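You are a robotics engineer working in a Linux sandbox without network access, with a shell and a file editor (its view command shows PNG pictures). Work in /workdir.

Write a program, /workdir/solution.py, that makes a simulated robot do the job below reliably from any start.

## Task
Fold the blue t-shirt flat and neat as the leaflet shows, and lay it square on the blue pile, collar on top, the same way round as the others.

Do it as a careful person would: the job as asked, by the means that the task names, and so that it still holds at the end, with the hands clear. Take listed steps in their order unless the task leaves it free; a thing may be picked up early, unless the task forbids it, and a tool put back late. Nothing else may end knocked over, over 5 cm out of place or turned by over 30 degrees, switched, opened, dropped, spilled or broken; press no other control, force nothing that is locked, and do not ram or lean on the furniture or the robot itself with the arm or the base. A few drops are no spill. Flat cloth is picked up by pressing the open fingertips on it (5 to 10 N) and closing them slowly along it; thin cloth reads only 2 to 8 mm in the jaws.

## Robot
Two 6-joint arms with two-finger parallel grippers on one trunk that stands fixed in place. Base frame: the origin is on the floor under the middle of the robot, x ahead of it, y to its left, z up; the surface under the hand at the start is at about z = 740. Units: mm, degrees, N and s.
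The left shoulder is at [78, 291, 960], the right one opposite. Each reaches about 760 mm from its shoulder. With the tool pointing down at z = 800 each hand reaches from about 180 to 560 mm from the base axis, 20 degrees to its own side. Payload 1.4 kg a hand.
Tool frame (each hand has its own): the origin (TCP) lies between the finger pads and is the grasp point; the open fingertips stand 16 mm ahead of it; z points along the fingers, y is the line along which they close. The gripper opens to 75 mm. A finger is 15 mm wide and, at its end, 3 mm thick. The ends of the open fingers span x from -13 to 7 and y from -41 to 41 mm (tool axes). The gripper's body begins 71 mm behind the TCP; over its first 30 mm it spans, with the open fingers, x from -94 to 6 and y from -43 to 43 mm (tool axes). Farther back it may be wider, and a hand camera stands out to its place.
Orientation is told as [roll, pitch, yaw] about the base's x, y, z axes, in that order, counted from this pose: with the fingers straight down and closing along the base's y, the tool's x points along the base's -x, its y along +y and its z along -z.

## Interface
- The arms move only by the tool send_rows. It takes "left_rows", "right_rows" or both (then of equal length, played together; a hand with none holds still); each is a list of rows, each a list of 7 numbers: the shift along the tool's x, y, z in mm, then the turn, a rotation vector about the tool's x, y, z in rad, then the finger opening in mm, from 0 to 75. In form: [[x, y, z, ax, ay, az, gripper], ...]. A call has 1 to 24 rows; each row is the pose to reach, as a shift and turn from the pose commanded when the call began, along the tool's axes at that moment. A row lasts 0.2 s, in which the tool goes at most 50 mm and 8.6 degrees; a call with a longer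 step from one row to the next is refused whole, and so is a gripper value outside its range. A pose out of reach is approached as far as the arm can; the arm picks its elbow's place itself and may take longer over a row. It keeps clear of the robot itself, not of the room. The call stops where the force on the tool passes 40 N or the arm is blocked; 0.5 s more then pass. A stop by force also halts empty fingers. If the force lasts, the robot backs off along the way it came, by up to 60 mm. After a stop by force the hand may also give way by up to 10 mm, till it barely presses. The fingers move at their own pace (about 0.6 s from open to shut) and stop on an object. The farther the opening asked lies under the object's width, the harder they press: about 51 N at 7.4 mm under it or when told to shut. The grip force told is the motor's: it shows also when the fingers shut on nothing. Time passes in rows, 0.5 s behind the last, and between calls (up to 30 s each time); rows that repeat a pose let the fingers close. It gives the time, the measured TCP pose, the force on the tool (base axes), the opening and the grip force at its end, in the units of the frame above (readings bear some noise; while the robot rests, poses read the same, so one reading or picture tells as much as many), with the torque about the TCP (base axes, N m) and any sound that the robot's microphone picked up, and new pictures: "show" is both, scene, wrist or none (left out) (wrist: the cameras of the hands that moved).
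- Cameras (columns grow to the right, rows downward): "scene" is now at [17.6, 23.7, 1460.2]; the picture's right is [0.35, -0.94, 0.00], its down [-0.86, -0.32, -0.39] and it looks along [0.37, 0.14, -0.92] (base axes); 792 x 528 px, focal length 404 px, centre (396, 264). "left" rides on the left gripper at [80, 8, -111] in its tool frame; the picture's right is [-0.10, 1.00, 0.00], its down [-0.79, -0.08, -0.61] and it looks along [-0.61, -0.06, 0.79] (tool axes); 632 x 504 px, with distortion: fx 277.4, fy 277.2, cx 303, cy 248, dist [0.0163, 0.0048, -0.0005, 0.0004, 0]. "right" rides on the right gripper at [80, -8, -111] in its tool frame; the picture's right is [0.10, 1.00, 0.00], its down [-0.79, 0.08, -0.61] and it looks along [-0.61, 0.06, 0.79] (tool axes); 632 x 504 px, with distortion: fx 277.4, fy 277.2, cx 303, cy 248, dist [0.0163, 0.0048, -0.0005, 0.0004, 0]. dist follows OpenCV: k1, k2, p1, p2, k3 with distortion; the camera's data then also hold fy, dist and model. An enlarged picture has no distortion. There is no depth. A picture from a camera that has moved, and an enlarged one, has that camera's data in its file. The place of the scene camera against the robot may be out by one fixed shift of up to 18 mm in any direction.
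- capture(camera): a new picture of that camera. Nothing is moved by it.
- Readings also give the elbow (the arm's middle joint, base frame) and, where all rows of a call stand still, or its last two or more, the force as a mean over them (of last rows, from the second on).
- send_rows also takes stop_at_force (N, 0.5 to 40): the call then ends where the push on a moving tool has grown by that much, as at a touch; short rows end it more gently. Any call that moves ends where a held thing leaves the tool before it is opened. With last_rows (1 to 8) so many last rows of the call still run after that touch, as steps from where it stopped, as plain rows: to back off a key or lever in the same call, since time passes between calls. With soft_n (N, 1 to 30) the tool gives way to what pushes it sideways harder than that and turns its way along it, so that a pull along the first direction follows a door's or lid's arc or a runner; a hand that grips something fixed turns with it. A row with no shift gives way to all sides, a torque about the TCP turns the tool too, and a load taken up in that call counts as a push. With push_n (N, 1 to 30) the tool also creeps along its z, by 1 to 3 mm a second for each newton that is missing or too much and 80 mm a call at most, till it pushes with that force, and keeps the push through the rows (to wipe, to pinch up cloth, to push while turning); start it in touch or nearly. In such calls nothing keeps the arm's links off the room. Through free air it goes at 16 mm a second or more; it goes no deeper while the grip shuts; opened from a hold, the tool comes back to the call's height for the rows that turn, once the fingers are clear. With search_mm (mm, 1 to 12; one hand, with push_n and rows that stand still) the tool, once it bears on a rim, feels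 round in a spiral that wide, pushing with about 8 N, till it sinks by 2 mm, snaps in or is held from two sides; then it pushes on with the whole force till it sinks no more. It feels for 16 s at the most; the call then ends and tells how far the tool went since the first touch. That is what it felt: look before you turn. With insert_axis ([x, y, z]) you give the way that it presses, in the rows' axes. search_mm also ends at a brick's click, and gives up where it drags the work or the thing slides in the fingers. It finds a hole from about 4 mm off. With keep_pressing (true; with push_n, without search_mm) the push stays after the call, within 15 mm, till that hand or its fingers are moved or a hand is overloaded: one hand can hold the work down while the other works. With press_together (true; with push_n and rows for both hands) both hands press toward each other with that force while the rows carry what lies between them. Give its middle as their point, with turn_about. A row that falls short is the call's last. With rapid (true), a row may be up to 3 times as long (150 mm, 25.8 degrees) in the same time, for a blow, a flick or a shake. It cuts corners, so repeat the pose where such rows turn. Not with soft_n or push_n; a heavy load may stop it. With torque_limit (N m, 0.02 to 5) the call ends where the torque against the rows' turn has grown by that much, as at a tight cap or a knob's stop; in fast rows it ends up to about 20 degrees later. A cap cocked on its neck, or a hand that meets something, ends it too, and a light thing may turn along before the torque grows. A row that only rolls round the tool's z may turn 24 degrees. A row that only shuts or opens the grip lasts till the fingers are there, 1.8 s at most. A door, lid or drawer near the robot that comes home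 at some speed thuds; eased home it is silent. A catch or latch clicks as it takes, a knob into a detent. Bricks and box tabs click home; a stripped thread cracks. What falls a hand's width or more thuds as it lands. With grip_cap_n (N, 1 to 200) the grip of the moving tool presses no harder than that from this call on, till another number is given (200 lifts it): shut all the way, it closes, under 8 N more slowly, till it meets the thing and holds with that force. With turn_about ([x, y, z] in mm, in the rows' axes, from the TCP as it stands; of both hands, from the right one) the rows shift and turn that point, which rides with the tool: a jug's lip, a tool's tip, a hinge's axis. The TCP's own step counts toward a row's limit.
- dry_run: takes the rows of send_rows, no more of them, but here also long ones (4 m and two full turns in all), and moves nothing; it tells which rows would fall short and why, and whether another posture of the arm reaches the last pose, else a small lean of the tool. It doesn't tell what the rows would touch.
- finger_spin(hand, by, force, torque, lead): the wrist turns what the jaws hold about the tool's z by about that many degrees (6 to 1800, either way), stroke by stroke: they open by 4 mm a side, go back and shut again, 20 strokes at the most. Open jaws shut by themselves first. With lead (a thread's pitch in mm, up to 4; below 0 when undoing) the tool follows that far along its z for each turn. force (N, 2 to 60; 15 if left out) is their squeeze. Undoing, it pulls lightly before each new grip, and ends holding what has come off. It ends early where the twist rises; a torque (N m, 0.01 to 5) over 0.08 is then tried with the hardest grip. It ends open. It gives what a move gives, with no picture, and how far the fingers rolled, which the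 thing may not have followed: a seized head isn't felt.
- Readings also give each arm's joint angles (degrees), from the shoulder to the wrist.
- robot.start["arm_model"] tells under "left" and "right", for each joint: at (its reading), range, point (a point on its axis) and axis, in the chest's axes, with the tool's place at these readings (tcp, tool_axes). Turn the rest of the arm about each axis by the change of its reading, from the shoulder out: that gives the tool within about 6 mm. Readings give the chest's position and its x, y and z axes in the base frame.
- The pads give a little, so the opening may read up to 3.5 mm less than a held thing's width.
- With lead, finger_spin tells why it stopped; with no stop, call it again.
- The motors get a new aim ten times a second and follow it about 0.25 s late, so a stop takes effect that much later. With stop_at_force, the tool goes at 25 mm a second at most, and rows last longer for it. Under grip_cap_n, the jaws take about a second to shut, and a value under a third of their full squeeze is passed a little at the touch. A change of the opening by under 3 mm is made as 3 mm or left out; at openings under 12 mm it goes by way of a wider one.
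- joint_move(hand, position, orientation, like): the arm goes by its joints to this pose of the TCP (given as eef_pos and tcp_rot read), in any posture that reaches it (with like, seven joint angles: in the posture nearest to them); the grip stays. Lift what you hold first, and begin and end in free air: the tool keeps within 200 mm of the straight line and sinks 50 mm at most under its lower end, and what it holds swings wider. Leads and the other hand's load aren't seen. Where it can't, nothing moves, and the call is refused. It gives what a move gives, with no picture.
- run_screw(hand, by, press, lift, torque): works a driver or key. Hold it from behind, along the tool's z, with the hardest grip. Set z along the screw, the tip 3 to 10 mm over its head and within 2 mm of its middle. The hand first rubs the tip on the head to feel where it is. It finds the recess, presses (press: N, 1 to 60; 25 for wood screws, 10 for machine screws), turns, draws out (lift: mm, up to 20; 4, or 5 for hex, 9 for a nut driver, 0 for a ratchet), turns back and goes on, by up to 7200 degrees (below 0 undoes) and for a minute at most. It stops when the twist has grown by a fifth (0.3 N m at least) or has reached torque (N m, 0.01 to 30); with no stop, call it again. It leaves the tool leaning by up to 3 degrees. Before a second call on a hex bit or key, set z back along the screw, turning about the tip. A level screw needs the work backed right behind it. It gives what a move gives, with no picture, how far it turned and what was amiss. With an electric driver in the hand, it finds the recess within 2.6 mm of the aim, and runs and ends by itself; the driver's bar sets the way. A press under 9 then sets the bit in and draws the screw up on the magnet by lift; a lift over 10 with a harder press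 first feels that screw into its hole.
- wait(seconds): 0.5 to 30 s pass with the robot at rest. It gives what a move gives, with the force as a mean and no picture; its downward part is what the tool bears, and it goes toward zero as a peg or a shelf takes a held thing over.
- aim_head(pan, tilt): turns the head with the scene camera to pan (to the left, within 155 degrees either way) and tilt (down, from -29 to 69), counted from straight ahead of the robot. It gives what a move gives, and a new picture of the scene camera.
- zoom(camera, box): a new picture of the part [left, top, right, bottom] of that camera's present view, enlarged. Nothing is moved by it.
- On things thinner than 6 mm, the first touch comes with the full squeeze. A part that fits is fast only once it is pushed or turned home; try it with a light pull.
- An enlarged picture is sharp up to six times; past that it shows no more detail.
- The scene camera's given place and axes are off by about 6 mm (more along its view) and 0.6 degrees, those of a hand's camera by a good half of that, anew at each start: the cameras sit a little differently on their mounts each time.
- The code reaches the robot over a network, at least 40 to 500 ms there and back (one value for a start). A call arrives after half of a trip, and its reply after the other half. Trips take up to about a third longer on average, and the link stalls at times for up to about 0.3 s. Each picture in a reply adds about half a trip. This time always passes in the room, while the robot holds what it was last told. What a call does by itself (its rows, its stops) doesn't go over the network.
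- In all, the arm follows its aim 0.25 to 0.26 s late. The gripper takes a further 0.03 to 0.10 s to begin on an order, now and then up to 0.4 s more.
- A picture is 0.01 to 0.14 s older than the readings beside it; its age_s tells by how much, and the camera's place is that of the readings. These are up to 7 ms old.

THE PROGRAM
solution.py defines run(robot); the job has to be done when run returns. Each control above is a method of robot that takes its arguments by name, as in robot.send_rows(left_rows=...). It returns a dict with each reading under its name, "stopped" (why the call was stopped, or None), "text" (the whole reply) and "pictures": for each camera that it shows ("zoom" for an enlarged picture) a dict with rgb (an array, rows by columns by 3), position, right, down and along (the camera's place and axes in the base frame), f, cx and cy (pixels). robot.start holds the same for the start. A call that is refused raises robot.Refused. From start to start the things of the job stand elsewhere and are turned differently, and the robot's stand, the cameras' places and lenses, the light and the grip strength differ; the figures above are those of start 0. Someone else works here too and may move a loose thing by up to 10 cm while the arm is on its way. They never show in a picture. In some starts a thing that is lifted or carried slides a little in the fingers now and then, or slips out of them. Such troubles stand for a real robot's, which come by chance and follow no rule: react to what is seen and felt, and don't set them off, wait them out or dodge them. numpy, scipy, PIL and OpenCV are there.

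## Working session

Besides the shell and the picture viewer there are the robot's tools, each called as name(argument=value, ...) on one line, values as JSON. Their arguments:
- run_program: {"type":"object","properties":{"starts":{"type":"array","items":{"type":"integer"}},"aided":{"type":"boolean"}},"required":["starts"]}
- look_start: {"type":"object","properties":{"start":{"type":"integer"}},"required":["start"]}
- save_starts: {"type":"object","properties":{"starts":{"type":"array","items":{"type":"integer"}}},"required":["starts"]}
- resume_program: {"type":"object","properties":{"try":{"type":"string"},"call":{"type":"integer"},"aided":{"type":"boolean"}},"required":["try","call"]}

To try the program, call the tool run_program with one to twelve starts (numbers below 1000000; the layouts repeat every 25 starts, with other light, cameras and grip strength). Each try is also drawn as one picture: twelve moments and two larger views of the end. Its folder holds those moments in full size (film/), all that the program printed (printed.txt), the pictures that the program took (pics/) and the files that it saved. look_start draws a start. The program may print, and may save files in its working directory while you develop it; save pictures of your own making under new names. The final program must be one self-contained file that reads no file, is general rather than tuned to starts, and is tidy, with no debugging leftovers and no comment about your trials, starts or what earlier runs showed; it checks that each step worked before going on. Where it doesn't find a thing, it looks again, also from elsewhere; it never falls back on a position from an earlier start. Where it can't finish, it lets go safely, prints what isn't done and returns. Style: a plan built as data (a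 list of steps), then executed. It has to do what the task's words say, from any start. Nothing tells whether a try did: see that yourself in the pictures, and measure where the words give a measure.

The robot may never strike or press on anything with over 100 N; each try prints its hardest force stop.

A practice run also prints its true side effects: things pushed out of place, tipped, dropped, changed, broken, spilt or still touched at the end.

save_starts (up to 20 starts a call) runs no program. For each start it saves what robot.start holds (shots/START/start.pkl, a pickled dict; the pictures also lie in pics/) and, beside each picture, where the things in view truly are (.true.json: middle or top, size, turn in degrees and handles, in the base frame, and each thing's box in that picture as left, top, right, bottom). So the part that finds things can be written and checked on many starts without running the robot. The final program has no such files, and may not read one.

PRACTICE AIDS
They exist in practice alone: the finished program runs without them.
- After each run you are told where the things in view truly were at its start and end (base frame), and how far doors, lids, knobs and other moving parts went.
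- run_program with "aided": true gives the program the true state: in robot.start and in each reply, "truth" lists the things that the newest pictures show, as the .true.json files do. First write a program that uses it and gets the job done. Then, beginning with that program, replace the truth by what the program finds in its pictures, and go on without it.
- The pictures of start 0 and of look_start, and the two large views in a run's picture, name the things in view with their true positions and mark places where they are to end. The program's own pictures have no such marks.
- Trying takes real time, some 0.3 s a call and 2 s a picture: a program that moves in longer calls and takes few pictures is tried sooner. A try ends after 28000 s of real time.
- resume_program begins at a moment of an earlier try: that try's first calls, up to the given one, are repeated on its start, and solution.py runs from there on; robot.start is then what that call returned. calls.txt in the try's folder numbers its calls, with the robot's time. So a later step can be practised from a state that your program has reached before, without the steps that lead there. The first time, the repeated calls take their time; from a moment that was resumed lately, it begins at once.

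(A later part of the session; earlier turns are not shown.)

```bash
cd /workdir && wc -l src/*.py && cat src/a_core.py
```

```text
  321 src/a_core.py
  251 src/b_see.py
  595 src/c_job.py
   47 src/dev_head.py
   10 src/ed.py
   44 src/fake.py
   24 src/lay.py
    4 src/lib.py
   16 src/mk.py
   14 src/pin.py
   26 src/row.py
   28 src/sheet.py
   20 src/ws2.py
   45 src/wsee.py
    1 src/x_dev.py
 1446 total
from collections import namedtuple
from contextlib import suppress
from itertools import cycle

import numpy as np
import cv2
from scipy.spatial.transform import Rotation

HANDS = ("left", "right")
SIDE = {"left": 1, "right": -1}
OTHER = {"left": "right", "right": "left"}
UP = np.array([0.0, 0.0, 1.0])
DOWN = np.diag([-1.0, 1.0, -1.0])   # tool axes with the fingers straight down
TABLE = 740.0
ROWS = 24                           # in one call
TIP = 16.0                          # fingertips ahead of the TCP


class Failed(Exception):
    """A step could not be done."""


class Missed(Failed):
    """An action went wrong in a way that another look and try may mend."""


def vec(*a):
    return np.array(a, float)


def dot(a, b):
    return (a * b).sum(-1)


def heading(deg):
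    return vec(np.cos(np.radians(deg)), np.sin(np.radians(deg)), 0)


def wrap(deg, period=360.0):
    return (deg + period / 2) % period - period / 2


def ori(yaw=0.0, tilt=0.0, spin=0.0):
    """Tool axes: fingers down, spun about themselves, tilted to point ahead, then turned by yaw."""
    a = np.stack(np.broadcast_arrays(yaw, -np.asarray(tilt), spin), -1)
    m = Rotation.from_euler("ZYZ", a.reshape(-1, 3), degrees=True).as_matrix()
    return m.reshape(a.shape[:-1] + (3, 3)) @ DOWN


def turn(axis, deg):
    return Rotation.from_rotvec(np.radians(deg) * np.asarray(axis, float)).as_matrix()


def angle_between(a, b):
    return np.degrees(np.arccos(np.clip(((a * b).sum((-1, -2)) - 1) / 2, -1, 1)))


def blend(a, b, shares):
    """Orientations on the way from a to b (b may be a stack); the shares come last."""
    w = Rotation.from_matrix((a.T @ b).reshape(-1, 3, 3)).as_rotvec()
    w = w[:, None] * np.asarray(shares, float)[:, None]
    return (a @ Rotation.from_rotvec(w.reshape(-1, 3)).as_matrix()).reshape(b.shape[:-2] + (-1, 3, 3))


def pose_between(poses, place):
    """The (tip, axes, gap) at a place along a list of them."""
    i = min(int(place), len(poses) - 2)
    (p0, r0, g0), (p1, r1, g1), share = poses[i], poses[i + 1], place - i
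    return p0 + (p1 - p0) * share, blend(r0, r1, [share])[0], g0 + (g1 - g0) * share


# ---------------------------------------------------------------- the arms' shape

SHOULDER_OUT, UPPER, FORE, FORE_UP, WRIST = 20.0, 264.0, 245.0, 60.0, 74.0
WRIST_IN_TOOL = vec(-44.3, 0, -166.3 - TIP)
CAMERA_IN_TOOL = vec(80, 0, -111 - TIP)
PLATE = (vec(-200, -440, 700), vec(166, 440, 840))      # the stand that carries both arms
HAND_BALLS = np.array([[97, 0, -128, 24], [50, 0, -132, 12], [-15, -22, -102, 24], [-15, 22, -102, 24],
                       [-72, -22, -102, 24], [-72, 22, -102, 24], [-20, -32, -76, 18], [-20, 32, -76, 18],
                       [-44, 0, -141, 36], [-44, 0, -182, 38], [-44, 0, -87, 41], [-10, 0, -40, 14]], float)
RADII = np.r_[50, 50, 42, 42, 42, 48, 68, 55, 50, 45, 40, 40, 40, 36, 36, HAND_BALLS[:, 3]]
OUTER = slice(8, None)                                  # forearm, wrist and hand; the last two cover the fingers


def arm_base(hand):
    return vec(60, 300 * SIDE[hand], 960)


def posture(hand, tip, axes):
    """Elbow-up solution: joint angles, margin to the joints' ends and balls that cover the arm."""
    tip, x = np.broadcast_arrays(tip, axes[..., 0])
    axes = np.broadcast_to(axes, tip.shape + (3,))
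    y, z = axes[..., 1], axes[..., 2]
    base = arm_base(hand)
    wrist = tip + axes @ WRIST_IN_TOOL
    q1 = np.arctan2(wrist[..., 1] - base[1], wrist[..., 0] - base[0])
    out = np.stack([np.cos(q1), np.sin(q1), 0 * q1], -1)
    side = np.cross(UP, out)
    link = z - dot(z, side)[..., None] * side
    link /= np.linalg.norm(link, axis=-1, keepdims=True) + 1e-9
    back = np.cross(link, side)
    shoulder, pitch = base + SHOULDER_OUT * out, wrist - WRIST * link
    far, high = dot(pitch - shoulder, out), (pitch - shoulder)[..., 2]
    span, fore = np.hypot(far, high), np.hypot(FORE, FORE_UP)
    a = np.arctan2(high, far) + np.arccos(np.clip((UPPER**2 + span**2 - fore**2) / (2 * UPPER * span), -1, 1))
    elbow = shoulder + UPPER * (np.cos(a)[..., None] * out + np.sin(a)[..., None] * UP)
    b = np.arctan2((pitch - elbow)[..., 2], dot(pitch - elbow, out)) - np.arctan2(FORE_UP, FORE)
    q = np.degrees(np.stack([q1, np.pi / 2 - a, a - b, b - np.arctan2(link[..., 2], dot(link, out)),
                             np.arcsin(np.clip(dot(z, side), -1, 1)),
                             np.arctan2(dot(y, back), -dot(x, back))], -1))
    margin = np.minimum((vec(140, 88, 175, 88, 88, 118) - abs(q)).min(-1), (UPPER + fore - span) / 1.5)
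    crook = elbow + FORE_UP * (np.cos(b)[..., None] * UP - np.sin(b)[..., None] * out)
    balls = [base - 70 * UP + 0 * out]
    balls += [shoulder + (elbow - shoulder) * t for t in np.linspace(0, 1, 6)]
    balls += [crook + (pitch - crook) * t for t in np.linspace(0, 1, 6)]
    balls += [wrist + 40 * back, wrist + 70 * back]
    on_hand = tip[..., None, :] + np.einsum("...ij,kj->...ki", axes, HAND_BALLS[:, :3])
    return q, margin, np.concatenate([np.stack(balls, -2), on_hand], -2)


def pose_at(hand, q):
    """Fingertip and tool axes at these joint angles."""
    out, side = heading(q[0]), heading(q[0] + 90)
    upper, fore, link = (turn(side, d) @ out for d in (q[1] - 90, q[1] + q[2] - 90, q[1] + q[2] + q[3] - 90))
    back = np.cross(link, side)
    z = turn(back, q[4]) @ link
    x = turn(z, q[5]) @ -back
    axes = np.stack([x, np.cross(z, x), z], -1)
    wrist = (arm_base(hand) + SHOULDER_OUT * out + UPPER * upper + FORE * fore
             + FORE_UP * np.cross(fore, side) + WRIST * link)
    return wrist - axes @ WRIST_IN_TOOL, axes


def box_gap(points, low, high):
    return np.linalg.norm(np.maximum(np.maximum(low - points, points - high), 0), axis=-1)


def arm_gap(a, b):
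    gaps = np.linalg.norm(a[..., :, None, :] - b[..., None, :, :], axis=-1) - RADII[:, None] - RADII
    return gaps.min((-1, -2))


def grid(*ranges):
    return [g.ravel() for g in np.meshgrid(*ranges, indexing="ij")]


class Arms:
    """Moves both hands along fingertip paths that are checked against the robot and the room."""

    def __init__(self, robot):
        self.robot, self.last = robot, robot.start
        self.aim = {h: self.measured(h) for h in HANDS}
        self.gap = {h: min(75.0, self.last[h + "_finger_gap"]) for h in HANDS}
        self.obstacles, self.ground = {}, dict.fromkeys(HANDS, TABLE)

    def measured(self, hand):
        axes = Rotation.from_euler("xyz", self.last[hand + "_tcp_rot"], degrees=True).as_matrix() @ DOWN
        return np.array(self.last[hand + "_eef_pos"]) + TIP * axes[:, 2], axes

    def balls(self, hand):
        return posture(hand, *self.aim[hand])[2]

    def slack(self, hand, tip, axes):
        """Least room to spare (0 is just enough) to joint ends, stand, table and other things."""
        _, margin, balls = posture(hand, tip, axes)
        outer, radii = balls[..., OUTER, :], RADII[OUTER]
        room = [3 * (margin - 3), (box_gap(outer, *PLATE) - radii).min(-1) - 12,
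                (outer[..., 2] - radii)[..., :-2].min(-1) - TABLE - 12]
        for centre, frame, half in self.obstacles.values():
            room.append((box_gap((outer - centre) @ frame, -half, half) - radii)[..., :-2].min(-1) - 10)
        return np.min(room, 0), balls

    def choose(self, hand, tips, options, cost, other=None):
        """Index and spare room of the best run of orientations (one per tip): cheap and roomy."""
        order = np.argsort(cost)
        best = (np.inf, None, None)
        for i in range(0, len(order), 100):
            part = order[i:i + 100]
            if cost[part[0]] >= best[0]:
                break
            room, balls = self.slack(hand, tips[part] if tips.ndim == 3 else tips, options[part])
            room = room.min(-1)
            if other is not None:
                keep = room > -25
                room[keep] = np.minimum(room[keep], (arm_gap(balls[keep], other).min(-1) - 20) / 2)
            total = cost[part] + 0.6 * np.maximum(18 - room, 0) + 20 * np.maximum(-room, 0)
            best = min(best, (total.min(), part[total.argmin()], room[total.argmin()]), key=lambda b: b[0])
        return best[1:]

    def move(self, paths, step=30.0, hold=0, smooth=False, **options):
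        """Play {hand: [(tip, axes, gap), ...]} together; None keeps a value. True if played in full."""
        knots = {h: [(*self.aim[h], self.gap[h])] for h in paths}
        for h, path in paths.items():
            for goal in path:
                knots[h].append(tuple(old if new is None else new for new, old in zip(goal, knots[h][-1])))
        spans = np.max([[max(np.linalg.norm(a[0] - b[0]) / step, angle_between(a[1], b[1]) / 7.5, 0.01)
                         for a, b in zip(k, k[1:])] for k in knots.values()], 0)
        marks = np.r_[0, np.cumsum(spans if smooth else np.ceil(spans - 1e-3))]
        places = np.interp(np.linspace(0, marks[-1], int(np.ceil(marks[-1])) + 1)[1:], marks, np.arange(len(marks)))
        places = np.r_[places, places[-1:].repeat(hold)]
        ROWS = _D.get("film") or 24  # DEV
        for first in range(0, len(places), ROWS):
            poses = {h: [pose_between(knots[h], place) for place in places[first:first + ROWS]] for h in paths}
            self.last = self.robot.send_rows(**{h + "_rows": [self.row(h, *p) for p in poses[h]] for h in paths}, **options)
            cut_short = self.last["stopped"] or "out of reach" in self.last["text"]
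            for h in paths:
                tip, axes, self.gap[h] = poses[h][-1]
                self.aim[h] = (tip, axes)
                if cut_short and np.linalg.norm(self.measured(h)[0] - tip) > 4:
                    self.aim[h] = self.measured(h)
            trace(self, paths)  # DEV
            if self.last["stopped"]:
                return False
        return True

    def row(self, hand, tip, axes, gap):
        tip0, axes0 = self.aim[hand]
        shift = axes0.T @ ((tip - TIP * axes[:, 2]) - (tip0 - TIP * axes0[:, 2]))
        spin = Rotation.from_matrix(axes0.T @ axes).as_rotvec()
        return [*map(float, shift), *map(float, spin), float(np.clip(gap, 0, 75))]

    def shift(self, by, gap=None, **options):
        return self.move({h: [(self.aim[h][0] + d, None, gap)] for h, d in by.items()}, **options)

    def course(self, tips, wanted, shares=None):
        """Poses along {hand: tips}, in which each tool turns as near to its wanted axes as there is room."""
        turns = np.stack(grid(*[np.arange(-75, 76, 15.0)] * 3), -1)
        turns = turns[np.linalg.norm(turns, axis=1) <= 100]
        hands, poses = list(tips), {}
        balls = {h: None if h in tips else self.balls(h) for h in HANDS}
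        for h in hands + hands[:-1]:
            ends = Rotation.from_rotvec(np.radians(turns)).as_matrix() @ wanted[h]
            options = blend(self.aim[h][1], ends, np.linspace(0, 1, len(tips[h]) + 1)[1:] if shares is None else shares)
            i, room = self.choose(h, tips[h], options, np.linalg.norm(turns, axis=1), balls[OTHER[h]])
            log("course", h, turns[i], "room", round(room))  # DEV
            balls[h] = posture(h, tips[h], options[i])[2]
            poses[h] = [(tip, axes, None) for tip, axes in zip(tips[h], options[i])]
        return poses

    def lift(self, hands, height=55.0):
        tips = {h: self.aim[h][0] + np.outer([0.5, 1], height * UP) for h in hands}
        return self.move(self.course(tips, {h: self.aim[h][1] for h in hands}), step=20)

    def press(self, hands, force=4.5):
        """Lower the fingertips till each hand bears on what lies below, and note the height felt there."""
        free = {h: min(self.last[h + "_force"][2], 1.0) for h in hands}
        stride = {h: np.clip(np.hypot(*(self.aim[h][0] - arm_base(h))[:2]) / 150, 2, 3.5) for h in hands}
        for _ in range(16):
            load = {h: self.last[h + "_force"][2] - free[h] for h in hands}
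            steps = {h: -stride[h] * (1 if load[h] < force - 2.5 else 0.5) * UP for h in hands if load[h] < force}
            if not steps:
                for h in hands:
                    self.ground[h] = self.measured(h)[0][2] - self.droop(h, self.gap[h])
                return
            self.shift(steps)
            free.update({h: -np.inf for h in hands if h not in steps})
        raise Failed("the fingertips did not meet the table")

    def droop(self, hand, gap):
        """How far the lowest corner of the fingertips stands under the point between them."""
        x, y, _ = self.aim[hand][1][2]
        return max(13 * x, -7 * x) + abs(y) * gap / 2

    def holds(self, hand, least=0.3):
        return self.gap[hand] == 0 and self.last[hand + "_finger_gap"] > least

    def routes(self, hand, goal, count=12):
        """Ways to the goal by the joints, straight or by a raised pose, the shortest first."""
        q0, q1 = posture(hand, *self.aim[hand])[0], posture(hand, *goal)[0]
        stations = [[]]
        for reach, height, tilt in ((330, 900, 10), (420, 900, 20), (280, 960, 5), (480, 950, 35)):
            def raised(q, spin):
                tip = (arm_base(hand) + reach * heading(q[0])) * vec(1, 1, 0) + height * UP
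                return np.r_[posture(hand, tip, ori(q[0], tilt))[0][:5], spin]
            stations += [[raised((q0 + q1) / 2, (q0[5] + q1[5]) / 2)], [raised(q1, q1[5])], [raised(q0, q0[5])],
                         [raised(q0, q0[5]), raised(q1, q1[5])]]
        found = []
        for via in stations:
            knots = np.array([q0, *via, q1])
            length = np.r_[0, np.cumsum(np.linalg.norm(np.diff(knots, axis=0) * vec(2, 1, 1, .6, .6, .4), axis=1) + 1e-6)]
            at = np.linspace(0, length[-1], count + 1)[1:]
            poses = [pose_at(hand, q) for q in np.stack([np.interp(at, length, k) for k in knots.T], -1)]
            tips, axes = np.array([p[0] for p in poses]), np.array([p[1] for p in poses])
            room, balls = self.slack(hand, tips, axes)
            floor = min(self.aim[hand][0][2], goal[0][2], TABLE + 110) - 4
            ends = min(self.slack(hand, *self.aim[hand])[0], room[-1], 0)
            found.append((min(room.min() - ends + 3, tips[:, 2].min() - floor, 0), length[-1], poses, balls))
        return sorted(found, key=lambda r: (-r[0], r[1]))

    def travel(self, goals, gap=None, tries=3):
        """Take the hands through free air to {hand: (tip, axes)}, together where that is clear."""
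        goals = {h: g for h, g in goals.items()
                 if np.linalg.norm(g[0] - self.aim[h][0]) > 1 or angle_between(g[1], self.aim[h][1]) > 1}
        if not goals:
            return
        ways = {h: self.routes(h, g)[:4] if (g := goals.get(h)) else [(0, 0, None, self.balls(h)[None])]
                for h in HANDS}
        plans = []
        for a in ways["left"]:
            for b in ways["right"]:
                for extra, order, pairs in (
                        (0, [HANDS], [(a[3], b[3])]),
                        (100, [HANDS[:1], HANDS[1:]], [(a[3], self.balls("right")), (a[3][-1], b[3])]),
                        (100, [HANDS[1:], HANDS[:1]], [(self.balls("left"), b[3]), (a[3], b[3][-1])])):
                    room = min(a[0], b[0], *(arm_gap(*p).min() - 15 for p in pairs))
                    plans.append((-room, a[1] + b[1] + extra, order, {"left": a[2], "right": b[2]}))
        lack, _, order, poses = min(plans, key=lambda p: p[:2])
        if lack > 0 or len(order) > 1: log("travel lack", lack, order)  # DEV
        if lack > 12:
            raise Failed("no clear way for the arms")
        for group in order:
            paths = {h: [(*p, (gap or {}).get(h)) for p in poses[h]] for h in group if h in goals}
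            if paths and not self.move(paths, step=48, smooth=True):
                if tries == 1:
                    raise Failed("an arm was stopped on its way")
                self.lift(list(paths), 30)
                return self.travel(goals, gap, tries - 1)
        astray = [h for h in goals if np.linalg.norm(self.measured(h)[0] - goals[h][0]) > 7]
        if astray and tries > 1:
            self.aim.update({h: self.measured(h) for h in astray})
            self.travel(goals, gap, 1)
```

```bash
cd /workdir && cat src/b_see.py
```

```text
# ---------------------------------------------------------------- the shirt's shape

class Spot:
    """A place on the table with a direction: u runs from hem to collar, v to the left of that."""

    def __init__(self, point, angle):
        self.point, self.angle = vec(point[0], point[1], TABLE), float(angle)
        self.u, self.v = heading(angle), heading(angle + 90)

    def at(self, u, v=0.0, z=0.0):
        return self.point + sum(np.multiply.outer(*pair) for pair in ((u, self.u), (v, self.v), (z, UP)))

    def moved(self, u, v=0.0, by=0.0):
        return Spot(self.at(u, v), self.angle + by)

    def local(self, point):
        return (point - self.point) @ self.u, (point - self.point) @ self.v

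    def near(self, other, distance, angle):
        return np.linalg.norm(self.point - other.point) < distance and abs(wrap(self.angle - other.angle)) < angle

    def corners(self, u, v, z=0.0):
        return self.at(*grid([-u, u], [-v, v], [0, z]))

    def __repr__(self):  # DEV
        return f"Spot(({self.point[0]:.1f},{self.point[1]:.1f}),{self.angle:.1f})"  # DEV


def polyline(corners, step=8.0):
    corners = np.array(corners, float)
    return np.concatenate([np.linspace(a, b, int(np.linalg.norm(b - a) / step) + 1, endpoint=False)
                           for a, b in zip(corners, corners[1:])])


NECK = 434.0                        # from the hem to the back of the neck
LEFT_HALF = polyline([(0, 0), (0, 166), (260, 165), (247, 200), (337, 256), (404, 137), (431, 72),
                      (445, 52), (436, 30), (NECK, 0)], 4)
OUTLINE = np.r_[LEFT_HALF, LEFT_HALF * (1, -1)][::2]
COLLAR = OUTLINE[(OUTLINE[:, 0] > 400) & (abs(OUTLINE[:, 1]) < 75)]
BLUE, YELLOW, RED, WHITE = range(4)
PRINT = np.array([(u, v + middle, ink) for ink, middle in ((YELLOW, 41), (RED, 0), (WHITE, -41))
                  for u in (-16, -6, 6, 16) for v in (-13, 0, 13)]
                 + [(u, v, YELLOW) for u in (34, 42) for v in (-40, 0, 40)]
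                 + [(u, v + side, BLUE) for u in (27, 38) for v in (-40, 0, 40) for side in (-14, 14)]
                 + [(-24, v, BLUE) for v in range(-50, 51, 20)]
                 + [(u, v, BLUE) for u in (-12, 0, 12) for v in (-65, 65)], float)
PILE = (115.0, 95.0, 42.0)          # half length, half width and height
THICK = 24.0                        # of the folded shirt at its print
PRINT_TO_PILE = 48.0                # from the print of the top shirt to the pile's middle


# ---------------------------------------------------------------- seeing

def project(cam, points):
    d = points - cam["position"]
    depth = np.maximum(d @ cam["along"], 1.0)
    return np.stack([cam["cx"] + cam["f"] * (d @ cam["right"]) / depth,
                     cam["cy"] + cam["f"] * (d @ cam["down"]) / depth], -1)


def cast(cam, pixels, z):
    """Where the rays through these pixels meet the height z."""
    rays = (cam["along"] + (pixels[..., :1] - cam["cx"]) / cam["f"] * cam["right"]
            + (pixels[..., 1:] - cam["cy"]) / cam["f"] * cam["down"])
    return cam["position"] + rays * ((z - cam["position"][2]) / rays[..., 2:])


def blue(rgb):
    c = cv2.GaussianBlur(rgb.astype(np.float32), (0, 0), 0.8)
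    return (c[..., 2] - c[..., 0]) / (c[..., 2] + c[..., 0] + 25) > 0.06


def opened(mask, size):
    return cv2.morphologyEx(mask.astype(np.uint8), cv2.MORPH_OPEN, np.ones((size, size)))


def rim(mask):
    return mask - cv2.erode(mask, np.ones((3, 3), np.uint8))


def nearness(mask, reach):
    return np.maximum(1 - cv2.distanceTransform(1 - mask, cv2.DIST_L2, 3) / reach, 0)


def outlines(mask):
    return cv2.findContours(mask, cv2.RETR_EXTERNAL, cv2.CHAIN_APPROX_NONE)[0]


class View:
    """A picture redrawn as seen from above at one height; pixel [i, j] is i mm ahead, j to the left."""

    CORNER, SIZE = vec(100, -560, 0), (760, 1300)

    def __init__(self, cam, height):
        self.cam, self.z = cam, TABLE + height
        lens = np.array([[cam["f"], 0, cam["cx"]], [0, cam["f"], cam["cy"]], [0, 0, 1]], float)
        plane = np.c_[vec(0, 1, 0), vec(1, 0, 0), self.CORNER + self.z * UP - cam["position"]]
        warp = lens @ np.array([cam["right"], cam["down"], cam["along"]]) @ plane
        self.rgb = cv2.warpPerspective(cam["rgb"], warp, self.SIZE[::-1], flags=cv2.INTER_LINEAR | cv2.WARP_INVERSE_MAP)
        mask = opened(blue(self.rgb), 3)
        self.blue = mask > 0
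        self.cloth = cv2.drawContours(mask, outlines(mask), -1, 1, -1)
        self.hidden_to = cast(cam, project(cam, vec(PLATE[1][0], 0, PLATE[1][2])), self.z)[0] + 10

    def index(self, points):
        ij = np.clip(np.rint(points - self.CORNER)[..., :2], 0, np.array(self.SIZE) - 1).astype(int)
        return ij[..., 0], ij[..., 1]

    def shadow(self, corners):
        """The part of the view that a body with these corners covers."""
        seen = cast(self.cam, project(self.cam, corners), self.z) - self.CORNER
        return cv2.convexHull(seen[:, 1::-1].astype(np.int32))

    def without(self, pile):
        cv2.fillConvexPoly(self.cloth, self.shadow(pile.corners(PILE[0] + 12, PILE[1] + 12, PILE[2])), 0)
        return self

    def piece(self):
        """Outline of the largest piece of cloth, or None."""
        found = max(outlines(self.cloth), key=cv2.contourArea, default=None)
        if found is None or cv2.contourArea(found) < 20000:
            return None
        return self.CORNER + np.c_[found[:, 0, ::-1], np.full(len(found), TABLE)]

    def reach(self, starts, direction, limit=480):
        """How far the cloth goes on from each start."""
        on = self.cloth[self.index(starts[..., None, :] + np.arange(limit)[:, None] * direction)]
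        return on.argmin(-1) - 0.5

    def band(self, spot, stations):
        """The spot, set on the middle line of a band of cloth, and the band's widths at these stations."""
        for _ in range(2):
            left, right = (self.reach(spot.at(stations), s * spot.v) for s in (1, -1))
            slope, offset = np.polyfit(stations, (left - right) / 2, 1)
            spot = spot.moved(0, offset, np.degrees(np.arctan(slope)))
        return spot, left + right

    def match(self, score, marks, guess, reach, swing, turn_step=3.0):
        """The spot near the guess where the marks (u, v, layer) gather the most score, and its mean."""
        layer, step = marks[:, 2].astype(int), 6.0
        for _ in range(4):
            dx, dy = grid(*[np.arange(-np.ceil(reach / step), np.ceil(reach / step) + 1) * step] * 2)
            shifts, best = np.c_[dx, dy, 0 * dx], (-np.inf, None)
            for by in np.arange(-swing, swing + 1e-6, turn_step or 1):
                spot = guess.moved(0, 0, by)
                total = score[(layer, *self.index(spot.at(marks[:, 0], marks[:, 1]) + shifts[:, None]))].mean(1)
                if total.max() > best[0]:
                    best = (total.max(), Spot(spot.point + shifts[total.argmax()], spot.angle))
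            guess, reach, swing, step, turn_step = best[1], 1.5 * step, 1.6 * turn_step, step / 2.5, turn_step / 2.5
        return guess, best[0]

    def match_outline(self, outline, guess, reach=60, swing=15, turn_step=3.0):
        edge = rim(self.cloth)
        edge[:max(int(self.hidden_to - self.CORNER[0]), 0)] = 0
        return self.match(nearness(edge, 9)[None], np.c_[outline, np.zeros(len(outline))], guess, reach, swing, turn_step)

    def match_edge(self, points, reach=28):
        """The least shift that lays these points on a border between cloth and bare table, and the share that fit."""
        _, g, b = np.moveaxis(cv2.GaussianBlur(self.rgb.astype(np.float32), (0, 0), 0.8), -1, 0)
        cloth, table = opened(b - g > 0.04 * g + 1, 3), opened((g - b > 0.15 * g + 12) | (g > 235), 3)
        near = nearness(rim(cloth) & cv2.dilate(table, np.ones((13, 13))), 5)
        shifts = np.stack(grid(*[np.arange(-reach, reach + 1.0)] * 2, [0]), -1)
        fit = near[self.index(points + shifts[:, None])].mean(1)
        best = np.argmax(fit - 0.002 * abs(shifts).sum(1))
        return shifts[best], fit[best]

    def inks(self):
        r, g, b = np.moveaxis(cv2.GaussianBlur(self.rgb.astype(np.float32), (0, 0), 1.0), -1, 0)
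        inked = (cv2.morphologyEx(self.cloth, cv2.MORPH_CLOSE, np.ones((25, 25))) > 0) & ~self.blue & (r > 90)
        red = inked & (r - g > np.maximum(0.17 * r, g - b))
        yellow = inked & (g - b > np.maximum(0.2 * r, r - g))
        layers = [self.blue, yellow, red, inked & ~red & ~yellow]
        return np.array([cv2.GaussianBlur(m.astype(np.float32), (0, 0), 3.0) for m in layers])

    def match_print(self, guess, reach, swing):
        """The three coloured blocks on the chest: the middle of the red one."""
        return self.match(self.inks(), PRINT, guess, reach, swing)

    def find_print(self):
        """The same, wherever it lies."""
        inks = self.inks()
        centres = cv2.connectedComponentsWithStats(opened(inks[RED] > 0.5, 9))[3][1:]
        found = [self.match(inks, PRINT, Spot(self.CORNER[:2] + c[::-1], 0), 12, 180) for c in centres]
        return max(found, key=lambda f: f[1], default=(None, 0))


def camera(picture, error=0.0):
    cam = {key: np.asarray(picture[key]) for key in ("rgb", "right", "down", "along", "f", "cx", "cy")}
    return {**cam, "position": np.array(picture["position"], float) - error}


def mount_error(cam, tip, axes, gap, reach=28):
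    """By how many pixels a hand's camera shows its own open fingertips off their place."""
    errors = []
    for side in (1, -1):
        place = project(cam, tip + axes @ vec(7, side * (gap / 2 + 1.5), 0))
        column, row = place.astype(int) - reach
        seen = cam["rgb"][row:row + 3 * reach, column:column + 2 * reach]
        level = np.where(blue(seen), 255, seen.max(-1))
        dark = opened(level < 2 * max(np.percentile(level, 8), 25), 3)
        finger = max(outlines(dark), key=cv2.contourArea, default=np.zeros((1, 1, 2)))[:, 0]
        errors.append(finger[finger[:, 1] < finger[:, 1].min() + 2].mean(0) + (column, row) - place)
    log("mount", *errors)  # DEV
    return np.mean(errors, 0) * (np.linalg.norm(errors[0] - errors[1]) < 14)


class Eyes:
    """The cameras, with their places corrected by where they see the fingers."""

    def __init__(self, robot, arms):
        self.robot, self.arms, self.error, self.whole = robot, arms, np.zeros(3), None
        self.head_poses = cycle([(12, 64), (25, 58), (0, 58)])
        if robot.start["clock"] > 1: self.mounts = None; return  # DEV
        self.mounts = {h: mount_error(camera(robot.start["pictures"][h]), *arms.measured(h), arms.gap[h]) for h in HANDS}

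    def corrected(self, picture):
        return camera(picture, self.error)

    def from_hand(self, hand, picture, height):
        cam = camera(picture)
        cam["cx"], cam["cy"] = self.mounts[hand] + (cam["cx"], cam["cy"])
        return View(cam, height)

    def look_elsewhere(self):
        pan, tilt = next(self.head_poses)
        self.whole = self.robot.aim_head(pan=pan, tilt=tilt)["pictures"]["scene"]

    def zoom(self, points):
        """An enlarged picture that takes in these points."""
        pixels, size = project(self.corrected(self.whole), points), np.array(self.whole["rgb"].shape[1::-1])
        half = min((np.ptp(pixels, axis=0) / size).max(), 1.0) * size / 2
        middle = np.clip((pixels.min(0) + pixels.max(0)) / 2, half, size - half)
        box = [int(round(edge)) for edge in np.r_[middle - half, middle + half]]
        return self.robot.zoom(camera="scene", box=box)["pictures"]["zoom"]

    def view(self, points, height):
        return View(self.corrected(self.zoom(points)), height)

    def fingertip_error(self, tip, axes):
        """How far from its reading a shut fingertip is seen, where it stands out against blue cloth."""
        cam = self.corrected(self.zoom(Spot(tip, 0).corners(55, 55) + (tip[2] - TABLE) * UP))
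        rows, columns = np.nonzero(opened(~blue(cam["rgb"]), 5))
        seen = cast(cam, np.c_[columns, rows], tip[2]) - tip
        along = tip - cast(cam, project(cam, tip - 10 * axes[:, 2]), tip[2])
        seen = seen[np.linalg.norm(seen, axis=1) < 45]
        depth = seen @ along / np.linalg.norm(along)
        if len(seen) < 500 or depth.max() > 38:
            return None
        return seen[depth > depth.max() - 2].mean(0) + vec(4.5, 1.7, 0)    # the edge that shows is the near one
```

```bash
cd /workdir && sed -n 1,330p src/c_job.py
```

```text
# ---------------------------------------------------------------- the job

PARK = {h: (vec(130, 520 * SIDE[h], 965), ori(60 * SIDE[h])) for h in HANDS}
WORK_AREA = Spot((465, 100), 0).corners(295, 500)
GYRATION = 120.0                    # mean radius at which the table bears the pile
PACKET_Y, LANDING_Y = -75.0, 175.0  # where packet and pile lie side by side for both hands
SPREAD = {"sleeve": (330, 226), "hem": (20, 133)}       # (u, v) of the pinches on a side that lies spread out
TRIES = 3


class Grip(namedtuple("Grip", "point inward opening axes")):
    """A pinch: where the inner finger stands, the way from the outer finger to it, the opening, the tool's axes."""

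    def middle(self, height):
        return self.point - self.inward * self.opening / 2 + height * UP

    def leaning(self, by):
        """The same with the outer finger lower, so that it bears on the cloth and gathers it."""
        return self._replace(axes=turn(np.cross(self.inward, UP), by) @ self.axes)


def glide(start, goal):
    """Spots along the steady bend that leads from the start to the goal."""
    by = wrap(goal.angle - start.angle)
    chord = goal.point - start.point
    share = np.linspace(0, 1, int(np.linalg.norm(chord) / 15) + 2)
    length = share * np.sinc(share * by / 360) / np.sinc(by / 360)
    return [Spot(start.point + turn(UP, (s - 1) * by / 2) @ chord * k, start.angle + s * by) for s, k in zip(share, length)]


def push_line(start, goal):
    """For pushing the pile along that bend: the heading into the side to push on, the push's skew, and its place."""
    by = wrap(goal.angle - start.angle)
    u, v = start.moved(0, 0, by / 2).local(goal.point)
    side = 90 * round(np.degrees(np.arctan2(v, u)) / 90)
    skew = np.arctan2(v, u) - np.radians(side)
    lever = GYRATION**2 * np.radians(by) / max(np.hypot(u, v), 1)
    return side, np.degrees(skew), -(lever + PILE[side // 90 % 2] * np.sin(np.clip(skew, -0.2, 0.2)))


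class Job:
    def __init__(self, robot):
        self.arms = Arms(robot)
        self.eyes = Eyes(robot, self.arms)
        self.picture = None                         # of the whole work area
        self.shirt = None                           # at the hem's middle
        self.first_hem = self.first_side = None     # the hem's x as found, and the side that is folded first
        self.loose = SPREAD                         # what is still to fold in on the present side
        self.outline = OUTLINE                      # (u, v) round the shirt, later round the packet
        self.off_middle = 0.0                       # the collar's v on the strip
        self.packet = self.length = None            # at its middle
        self.pile = self.home = None                # at its middle: now, and where it belongs
        self.top, self.print_to_pile = PILE[2], (PRINT_TO_PILE, 0, 0)

    # ------------------------------------------------------------ finding things

    def survey(self):
        self.arms.travel(PARK)
        self.eyes.look_elsewhere()
        self.picture = self.eyes.zoom(WORK_AREA)

    def locate(self):
        cam = self.eyes.corrected(self.picture)
        mark, score = View(cam, self.top).find_print()
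        log("pile", mark, score)  # DEV
        if score < 0.5:
            return False
        self.set_pile(mark.moved(*self.print_to_pile))
        view = View(cam, 2).without(self.pile)
        piece = view.piece()
        if piece is None:
            return False
        self.shirt, score = view.match_outline(OUTLINE, Spot((piece.min(0) + piece.max(0)) / 2, 0).moved(-NECK / 2))
        log("shirt", self.shirt, score)  # DEV
        self.first_hem, self.first_side = self.shirt.point[0], -1 if self.shirt.point[1] > 0 else 1
        frame = turn(vec(0, 1, 0), 30)      # the leaflet leans back behind the shirt's left shoulder
        self.arms.obstacles["leaflet"] = (self.shirt.at(NECK, 435) + frame @ vec(50, 0, 150), frame, vec(50, 300, 160))
        return score > 0.4

    def set_pile(self, spot):
        self.pile = spot
        self.arms.obstacles["pile"] = (spot.point, turn(UP, spot.angle), vec(*PILE[:2], self.top))

    def calibrate(self):
        """Set the camera's height by the shirt's size, and its place by the fingertips held over the shirt."""
        view = View(self.eyes.corrected(self.picture), 2)
        scale = max(np.arange(0.955, 1.046, 0.005), key=lambda s: view.match_outline(OUTLINE * s, self.shirt, 8, 1)[1])
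        self.eyes.error[2] += (view.cam["position"][2] - view.z) * (1 - 1 / scale)
        for ahead in (430, 460, 400):
            tips = {h: self.shirt.at(ahead - self.shirt.point[0], 70 * SIDE[h]) for h in HANDS}
            tips = {h: p + (view.cam["position"] - p) * 0.105 for h, p in tips.items()}
            axes = {h: turn(vec(0, 1, 0), 12) @ ori(-90 * SIDE[h], 35) for h in HANDS}
            self.arms.travel({h: (tips[h], axes[h]) for h in HANDS}, dict.fromkeys(HANDS, 0))
            errors = [e for h in HANDS if (e := self.eyes.fingertip_error(*self.arms.measured(h))) is not None]
            log("scale", scale, "tips", errors)  # DEV
            if len(errors) == 2 and np.linalg.norm(errors[0] - errors[1]) < 32:
                self.eyes.error += np.mean(errors, 0)
                return
        print("The fingertips were not seen clearly; going on with the camera's given place.")

    def look(self, spot, half_length, half_width, height):
        """Take the arms out of the way and look at the cloth about this spot."""
        self.arms.travel(PARK)
        for area in (spot.corners(half_length, half_width), WORK_AREA, WORK_AREA):
            view = self.eyes.view(area, height).without(self.pile)
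            if view.piece() is not None:
                return view
            self.eyes.look_elsewhere()
        raise Failed("the shirt is not in sight")

    def seen_pile(self):
        """Where the print on its top shirt shows the pile to be, or None."""
        view = self.eyes.view(self.pile.corners(250, 250), self.top)
        mark, score = view.match_print(self.pile.moved(*-np.array(self.print_to_pile)), 120, 45)
        log("pile", mark.moved(*self.print_to_pile), score)  # DEV
        return mark.moved(*self.print_to_pile) if score > 0.55 else None

    def find_pile(self):
        self.arms.travel(PARK)
        for _ in range(TRIES):
            if spot := self.seen_pile():
                return self.set_pile(spot)
            self.eyes.look_elsewhere()
        raise Failed("the pile is not in sight")

    def pile_moved(self):
        """A glance past the arms: True if the pile is not where it was."""
        spot = self.seen_pile()
        moved = spot is not None and not spot.near(self.pile, 15, 8)
        if moved:
            self.set_pile(spot)
        return moved

    def find_packet(self):
        """Measure the folded shirt on the table."""
        view = self.look(self.packet, 230, 230, 20)
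        piece = view.piece()
        middle, _, angle = cv2.minAreaRect(piece[:, :2].astype(np.float32))
        spot = Spot(middle, self.packet.angle + wrap(angle - self.packet.angle, 90))
        spot, widths = view.band(spot, np.linspace(-80, 60, 11))
        across = spot.at(0, np.linspace(-60, 60, 13))
        fold, collar = np.median(view.reach(across, -spot.u)), view.reach(across, spot.u).max()
        self.length = fold + collar - P("LB", 6)
        self.packet = spot.moved(self.length / 2 - fold)
        self.outline = np.c_[self.packet.local(piece[::4])]
        log("packet", self.packet, "length", self.length, widths)  # DEV
        if widths.max() > 235 or not 170 < self.length < 270:
            raise Failed("the shirt does not lie folded to the size of the pile")

    # ------------------------------------------------------------ taking and leaving cloth

    def grip_at(self, hand, point, inward, opening, spread, ahead, other=None):
        """The roomiest pinch that closes within the spread of the inward heading and points about so far ahead."""
        off, flip, tilt = grid(np.arange(-spread, spread + 1, 5.0), [-90, 90], np.arange(-35, 38, 5.0))
        ways = np.array([heading(inward + a) for a in off])
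        axes = turn(np.cross(ways, UP), P("GL", 3)) @ ori(inward + off + flip, tilt)
        eye = axes @ CAMERA_IN_TOOL     # the stand must not hide the fingertips from the hand's camera
        hidden = PLATE[1][0] - point[0] + 18 - eye[:, 0] * np.minimum(85 / eye[:, 2], 1)
        middle = point - ways * opening / 2
        tips = np.stack([middle - 4 * UP, point - 4 * UP + 0 * ways, middle + 50 * UP], 1)
        balls = other and posture(OTHER[hand], other.point, other.axes)[2]
        cost = (abs(off) + 0.3 * abs(tilt * np.sign(axes[:, 0, 0]) + ahead)
                + 500 * (hidden > 8) + 0.5 * np.maximum(hidden + 15, 0))
        i, room = self.arms.choose(hand, tips, np.repeat(axes[:, None], 3, 1), cost, balls)
        log("grip", hand, point, "off", off[i], "yaw", inward + off[i] + flip[i], "tilt", tilt[i], "gap", other and round(arm_gap(posture(hand, point, axes[i])[2], balls)), "room", round(room))  # DEV
        return Grip(point, ways[i], opening, axes[i])

    def sight(self, hand, grip, picture, outline, height):
        """The pinch moved to where the hand's own picture shows the cloth, but clear of the robot's stand."""
        near = outline[np.linalg.norm(outline - grip.point, axis=1) < 105]
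        offset, score = self.eyes.from_hand(hand, picture, height).match_edge(near) if len(near) else (None, 0)
        log("sighted", hand, offset, score, "h", height)  # DEV
        _D.setdefault("sights", []).append((hand, grip.point, outline, height, picture, self.eyes.mounts)); _pk.dump(_D["sights"], open("sights.pkl", "wb"))  # DEV
        if score < 0.12:
            raise Missed("the cloth's edge is not where it was seen")
        offsets = offset + np.outer(np.arange(0, 25, 2), (1, 0, 0))
        room = self.arms.slack(hand, grip.middle(-4) + offsets, grip.axes)[0]
        return grip._replace(point=grip.point + offsets[np.argmax(room >= min(room.max(), 0))])

    def set_down(self, grips, thickness, force):
        """Press the open fingertips on the cloth."""
        arms = self.arms
        heights = (thickness + 14, thickness + 14, 8 + thickness / 5)
        arms.move({h: [(g.middle(z + arms.droop(h, g.opening)), g.axes, g.opening) for z in heights] for h, g in grips.items()})
        arms.press(grips, force)

    def close(self, grips):
        """Draw the outer fingers along the table to the inner ones."""
        arms, shares = self.arms, np.minimum(np.arange(1, 10) / 7, 1)
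        ways = {h: g.inward * g.opening / 2 + (arms.droop(h, 0) - arms.droop(h, g.opening)) * UP for h, g in grips.items()}
        arms.move({h: [(arms.aim[h][0] + ways[h] * s, None, g.opening * (1 - s)) for s in shares] for h, g in grips.items()})

    def pinch(self, planned, outline, thickness, force=4.5):
        """Take the cloth by its edge. Gives how far from the plan each hand found it."""
        arms = self.arms
        arms.travel({h: (g.middle(thickness + 50), g.axes) for h, g in planned.items()}, dict.fromkeys(planned, 75))
        arms.move({h: [(g.middle(thickness + 16 + arms.droop(h, 75)), None, None)] for h, g in planned.items()}, show="wrist")
        pictures = arms.last["pictures"]
        first = {h: self.sight(h, g, pictures[h], outline, 3) for h, g in planned.items()}
        self.set_down(first, thickness, force)
        # The pictures are slanted, so they tell more once the table's height has been felt.
        grips = {h: self.sight(h, g, pictures[h], outline, arms.ground[h] - TABLE + 1) for h, g in planned.items()}
        astray = [h for h in grips if np.linalg.norm(grips[h].point - first[h].point) > 4]
        empty = list(grips)
        for lean, more, least in ((0, 0, 1.8), (4, 2.5, 1.5), (-3, 5, 0.8)):
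            if astray:
                arms.shift(dict.fromkeys(astray, 22 * UP), gap=25)
                self.set_down({h: grips[h].leaning(lean) for h in astray}, thickness, force + more)
            self.close({h: grips[h] for h in empty})
            astray = empty = [h for h in empty if not arms.holds(h, least)]
            if not empty:
                return {h: grips[h].point - planned[h].point for h in grips}
            log("MISSED", empty)  # DEV
        raise Missed("the cloth could not be pinched")

    def play(self, poses, **options):
        if not self.arms.move(poses, **options) or not all(map(self.arms.holds, poses)):
            raise Missed("the cloth was not carried all the way")

    def carry(self, tips, **options):
        """Carry the pinched cloth along {hand: tips}."""
        self.play(self.arms.course(tips, {h: self.arms.aim[h][1] for h in tips}), **options)

    def abreast(self, stations, apart):
        """Poses of two hands that face each other and close along u, at stations (spot, height, pitch, give).

        The hands lean away from the robot, by the same angle times each station's give, as far as reach asks."""
        tilts, best = np.arange(10, 56, 5.0), None
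        tips = {h: np.array([spot.at(0, apart * SIDE[h], z) for spot, z, *_ in stations]) for h in HANDS}
        for lean in range(0, 61, 10):
            axes = {h: np.stack([turn(spot.v, pitch - give * lean) @ ori(np.clip(spot.angle, -14, 20) - 90 * SIDE[h], tilts)
                                 for spot, _, pitch, give in stations], 1) for h in HANDS}
            (left, left_balls), (right, right_balls) = (self.arms.slack(h, tips[h], axes[h]) for h in HANDS)
            room = np.minimum(np.minimum.outer(left.min(-1), right.min(-1)),
                              arm_gap(left_balls[:, None], right_balls).min(-1) - 10)
            merit = np.minimum(room, 12) - 0.1 * (np.add.outer(abs(tilts - 30), abs(tilts - 30)) + lean)
            picks = np.unravel_index(merit.argmax(), merit.shape)
            if best is None or merit.max() > best[0]:
                best = merit.max(), {h: list(zip(tips[h], axes[h][i])) for h, i in zip(HANDS, picks)}
                note = tilts[list(picks)], lean, round(room[picks])  # DEV
        log("abreast", *note[:2], "room", note[2])  # DEV
        return best[1]

    def let_go(self, sweeps, opening):
        """Open, stroke the pinched part flat and lift the hands off."""
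        tips = {h: self.arms.aim[h][0] + (self.arms.droop(h, opening) - self.arms.droop(h, 0)) * UP for h in sweeps}
        self.arms.move({h: [(tips[h], None, opening)] * 2 + [(tips[h] + by, None, None)] for h, by in sweeps.items()}, step=12)
        self.arms.lift(list(sweeps))

    def lay(self, tips, sweeps, opening, wanted=None):
        """Carry the cloth along {hand: tips} and leave it there."""
        count = len(next(iter(tips.values())))
        poses = self.arms.course({h: np.r_[tips[h], [tips[h][-1] + sweeps[h]]] for h in tips},
                                 wanted or {h: self.arms.aim[h][1] for h in tips},
                                 np.minimum(np.arange(1, count + 2) / count, 1))
        self.play({h: poses[h][:-1] for h in poses})
        self.let_go(sweeps, opening)

    def withdraw(self):
        """Put down what is held, open the hands and take them out of the way."""
        arms = self.arms
        holding = [h for h in HANDS if arms.holds(h) and arms.aim[h][0][2] > TABLE + 90]
        if holding:
            arms.move(arms.course({h: np.linspace(arms.aim[h][0], (*arms.aim[h][0][:2], TABLE + 80), 6)[1:] for h in holding},
                                  {h: arms.aim[h][1] for h in holding}))
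        arms.shift(dict.fromkeys(HANDS, 0 * UP), gap=30, hold=2)
        if low := [h for h in HANDS if arms.aim[h][0][2] < TABLE + 110]:
            arms.lift(low, 70)
        arms.travel(PARK)

    def twirl(self, start, goal, height):
        """One hand's open fingertips bear on the packet, and slide and turn it from the start to the goal."""
        arms, choices = self.arms, []
        share = np.r_[0, np.linspace(0, 1, 26), 1]
        tips = start.at(0, 0, height) + np.outer(share, goal.point - start.point)
        tips[[0, -1], 2] += 60
        way, first = grid([-1, 1], np.arange(-180, 180, 10.0))
        by = way * (way * (goal.angle - start.angle) % 360)
        by += np.clip(by / 3, -P("LAG", 15), P("LAG", 15))      # the cloth trails the fingers
        axes = ori(first[:, None] + np.outer(by, share))
        for h in HANDS:
            i, room = arms.choose(h, tips, axes, abs(by) / 10 + abs(wrap(first + by / 2 - goal.angle, 180)) / 30)
            choices.append((min(room, 15) - abs(by[i]) / 10, h, i))
        _, hand, i = max(choices)
        log("twirl", hand, by[i], "first", first[i], "room", _ + abs(by[i]) / 10)  # DEV
        arms.travel({hand: (tips[0], axes[i, 0])}, {hand: 75})
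        arms.move({hand: [(tips[1], None, None)]})
        arms.press([hand], P("TF", 4))
        tips[1:-1, 2] = arms.aim[hand][0][2]
        arms.move({hand: [(tip, a, None) for tip, a in zip(tips[1:-1], axes[i, 1:-1])]}, step=12, smooth=True)
        arms.lift([hand], 70)

    # ------------------------------------------------------------ sides and sleeves in

    def fold_side(self, order):
        """One hand takes the sleeve and the other the side by the hem; both lay them over the back."""
        side, shirt = self.first_side * order, self.shirt
        far, near = HANDS[::side]
        inward, outward = shirt.angle - 90 * side, shirt.v * side
        spots = {**SPREAD, **self.loose}
        (u, v), cuff = spots["hem"], shirt.at(*spots["sleeve"] * vec(1, side))
        corner = shirt.at(max(u, 190 - shirt.at(0, v * side)[0]), v * side)
        hem = self.grip_at(near, corner, inward, 34, 20, 0, self.grip_at(far, cuff, inward, 30, 45, 18))
        parts = {"sleeve": (far, self.grip_at(far, cuff, inward, 30, 45, 18, hem)), "hem": (near, hem)}
        grips = dict(parts[name] for name in self.loose)
        self.pinch(grips, shirt.at(*self.outline[self.outline[:, 1] * side > 105].T), 4, 5.5)
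        # The first side also draws the shirt toward the middle, where both hands reach the second.
        pull = max(-side * shirt.point[1] - np.interp(shirt.point[0], (200, 295), (28, 0)), 0) * (order > 0 and len(grips) > 1)
        t, tips = np.linspace(0, np.pi, P("N", 32) + 1)[1:], {}
        arcs = {far: (2 * (spots["sleeve"][1] - P("LF", 97)), P("HF", 95), 55 if side > 0 else 15),
                near: (2 * (v - P("LN", 97.5)), P("HN", 34), 10)}
        for h in grips:
            way, arch, clear = arcs[h]
            height = np.maximum(arch * np.sin(t) + 3 + 12 * t / np.pi, clear * (t < 1.5) * (pull > 8))
            start = self.arms.measured(h)[0] * (1, 1, 0) + (self.arms.ground[h] + self.arms.droop(h, 0)) * UP
            tips[h] = start + np.outer(pull + way / 2 * (np.cos(t) - 1), outward) + np.outer(height, UP)
        if pull > 8:
            self.carry({h: np.linspace(self.arms.measured(h)[0] + 8 * UP, tips[h][0], 6) for h in tips}, step=12)
        self.shirt = shirt.moved(0, side * (pull + 8))
        self.lay(tips, {h: -outward * (25 if h == far else 20) for h in tips}, 24)

    def side_is_in(self, order):
        side = self.first_side * order
        view = self.look(self.shirt.moved(NECK / 2), 300, 320, 4)
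        half = np.c_[OUTLINE[:, 0], np.minimum(OUTLINE[:, 1] * self.first_side, 88) * self.first_side]
        self.shirt, score = view.match_outline(half[half[:, 1] * side < 70], self.shirt, 110 if order > 0 else 30)
        stations = np.linspace(60, 400, 18)
        edge = view.reach(self.shirt.at(stations), self.shirt.v * side)
```

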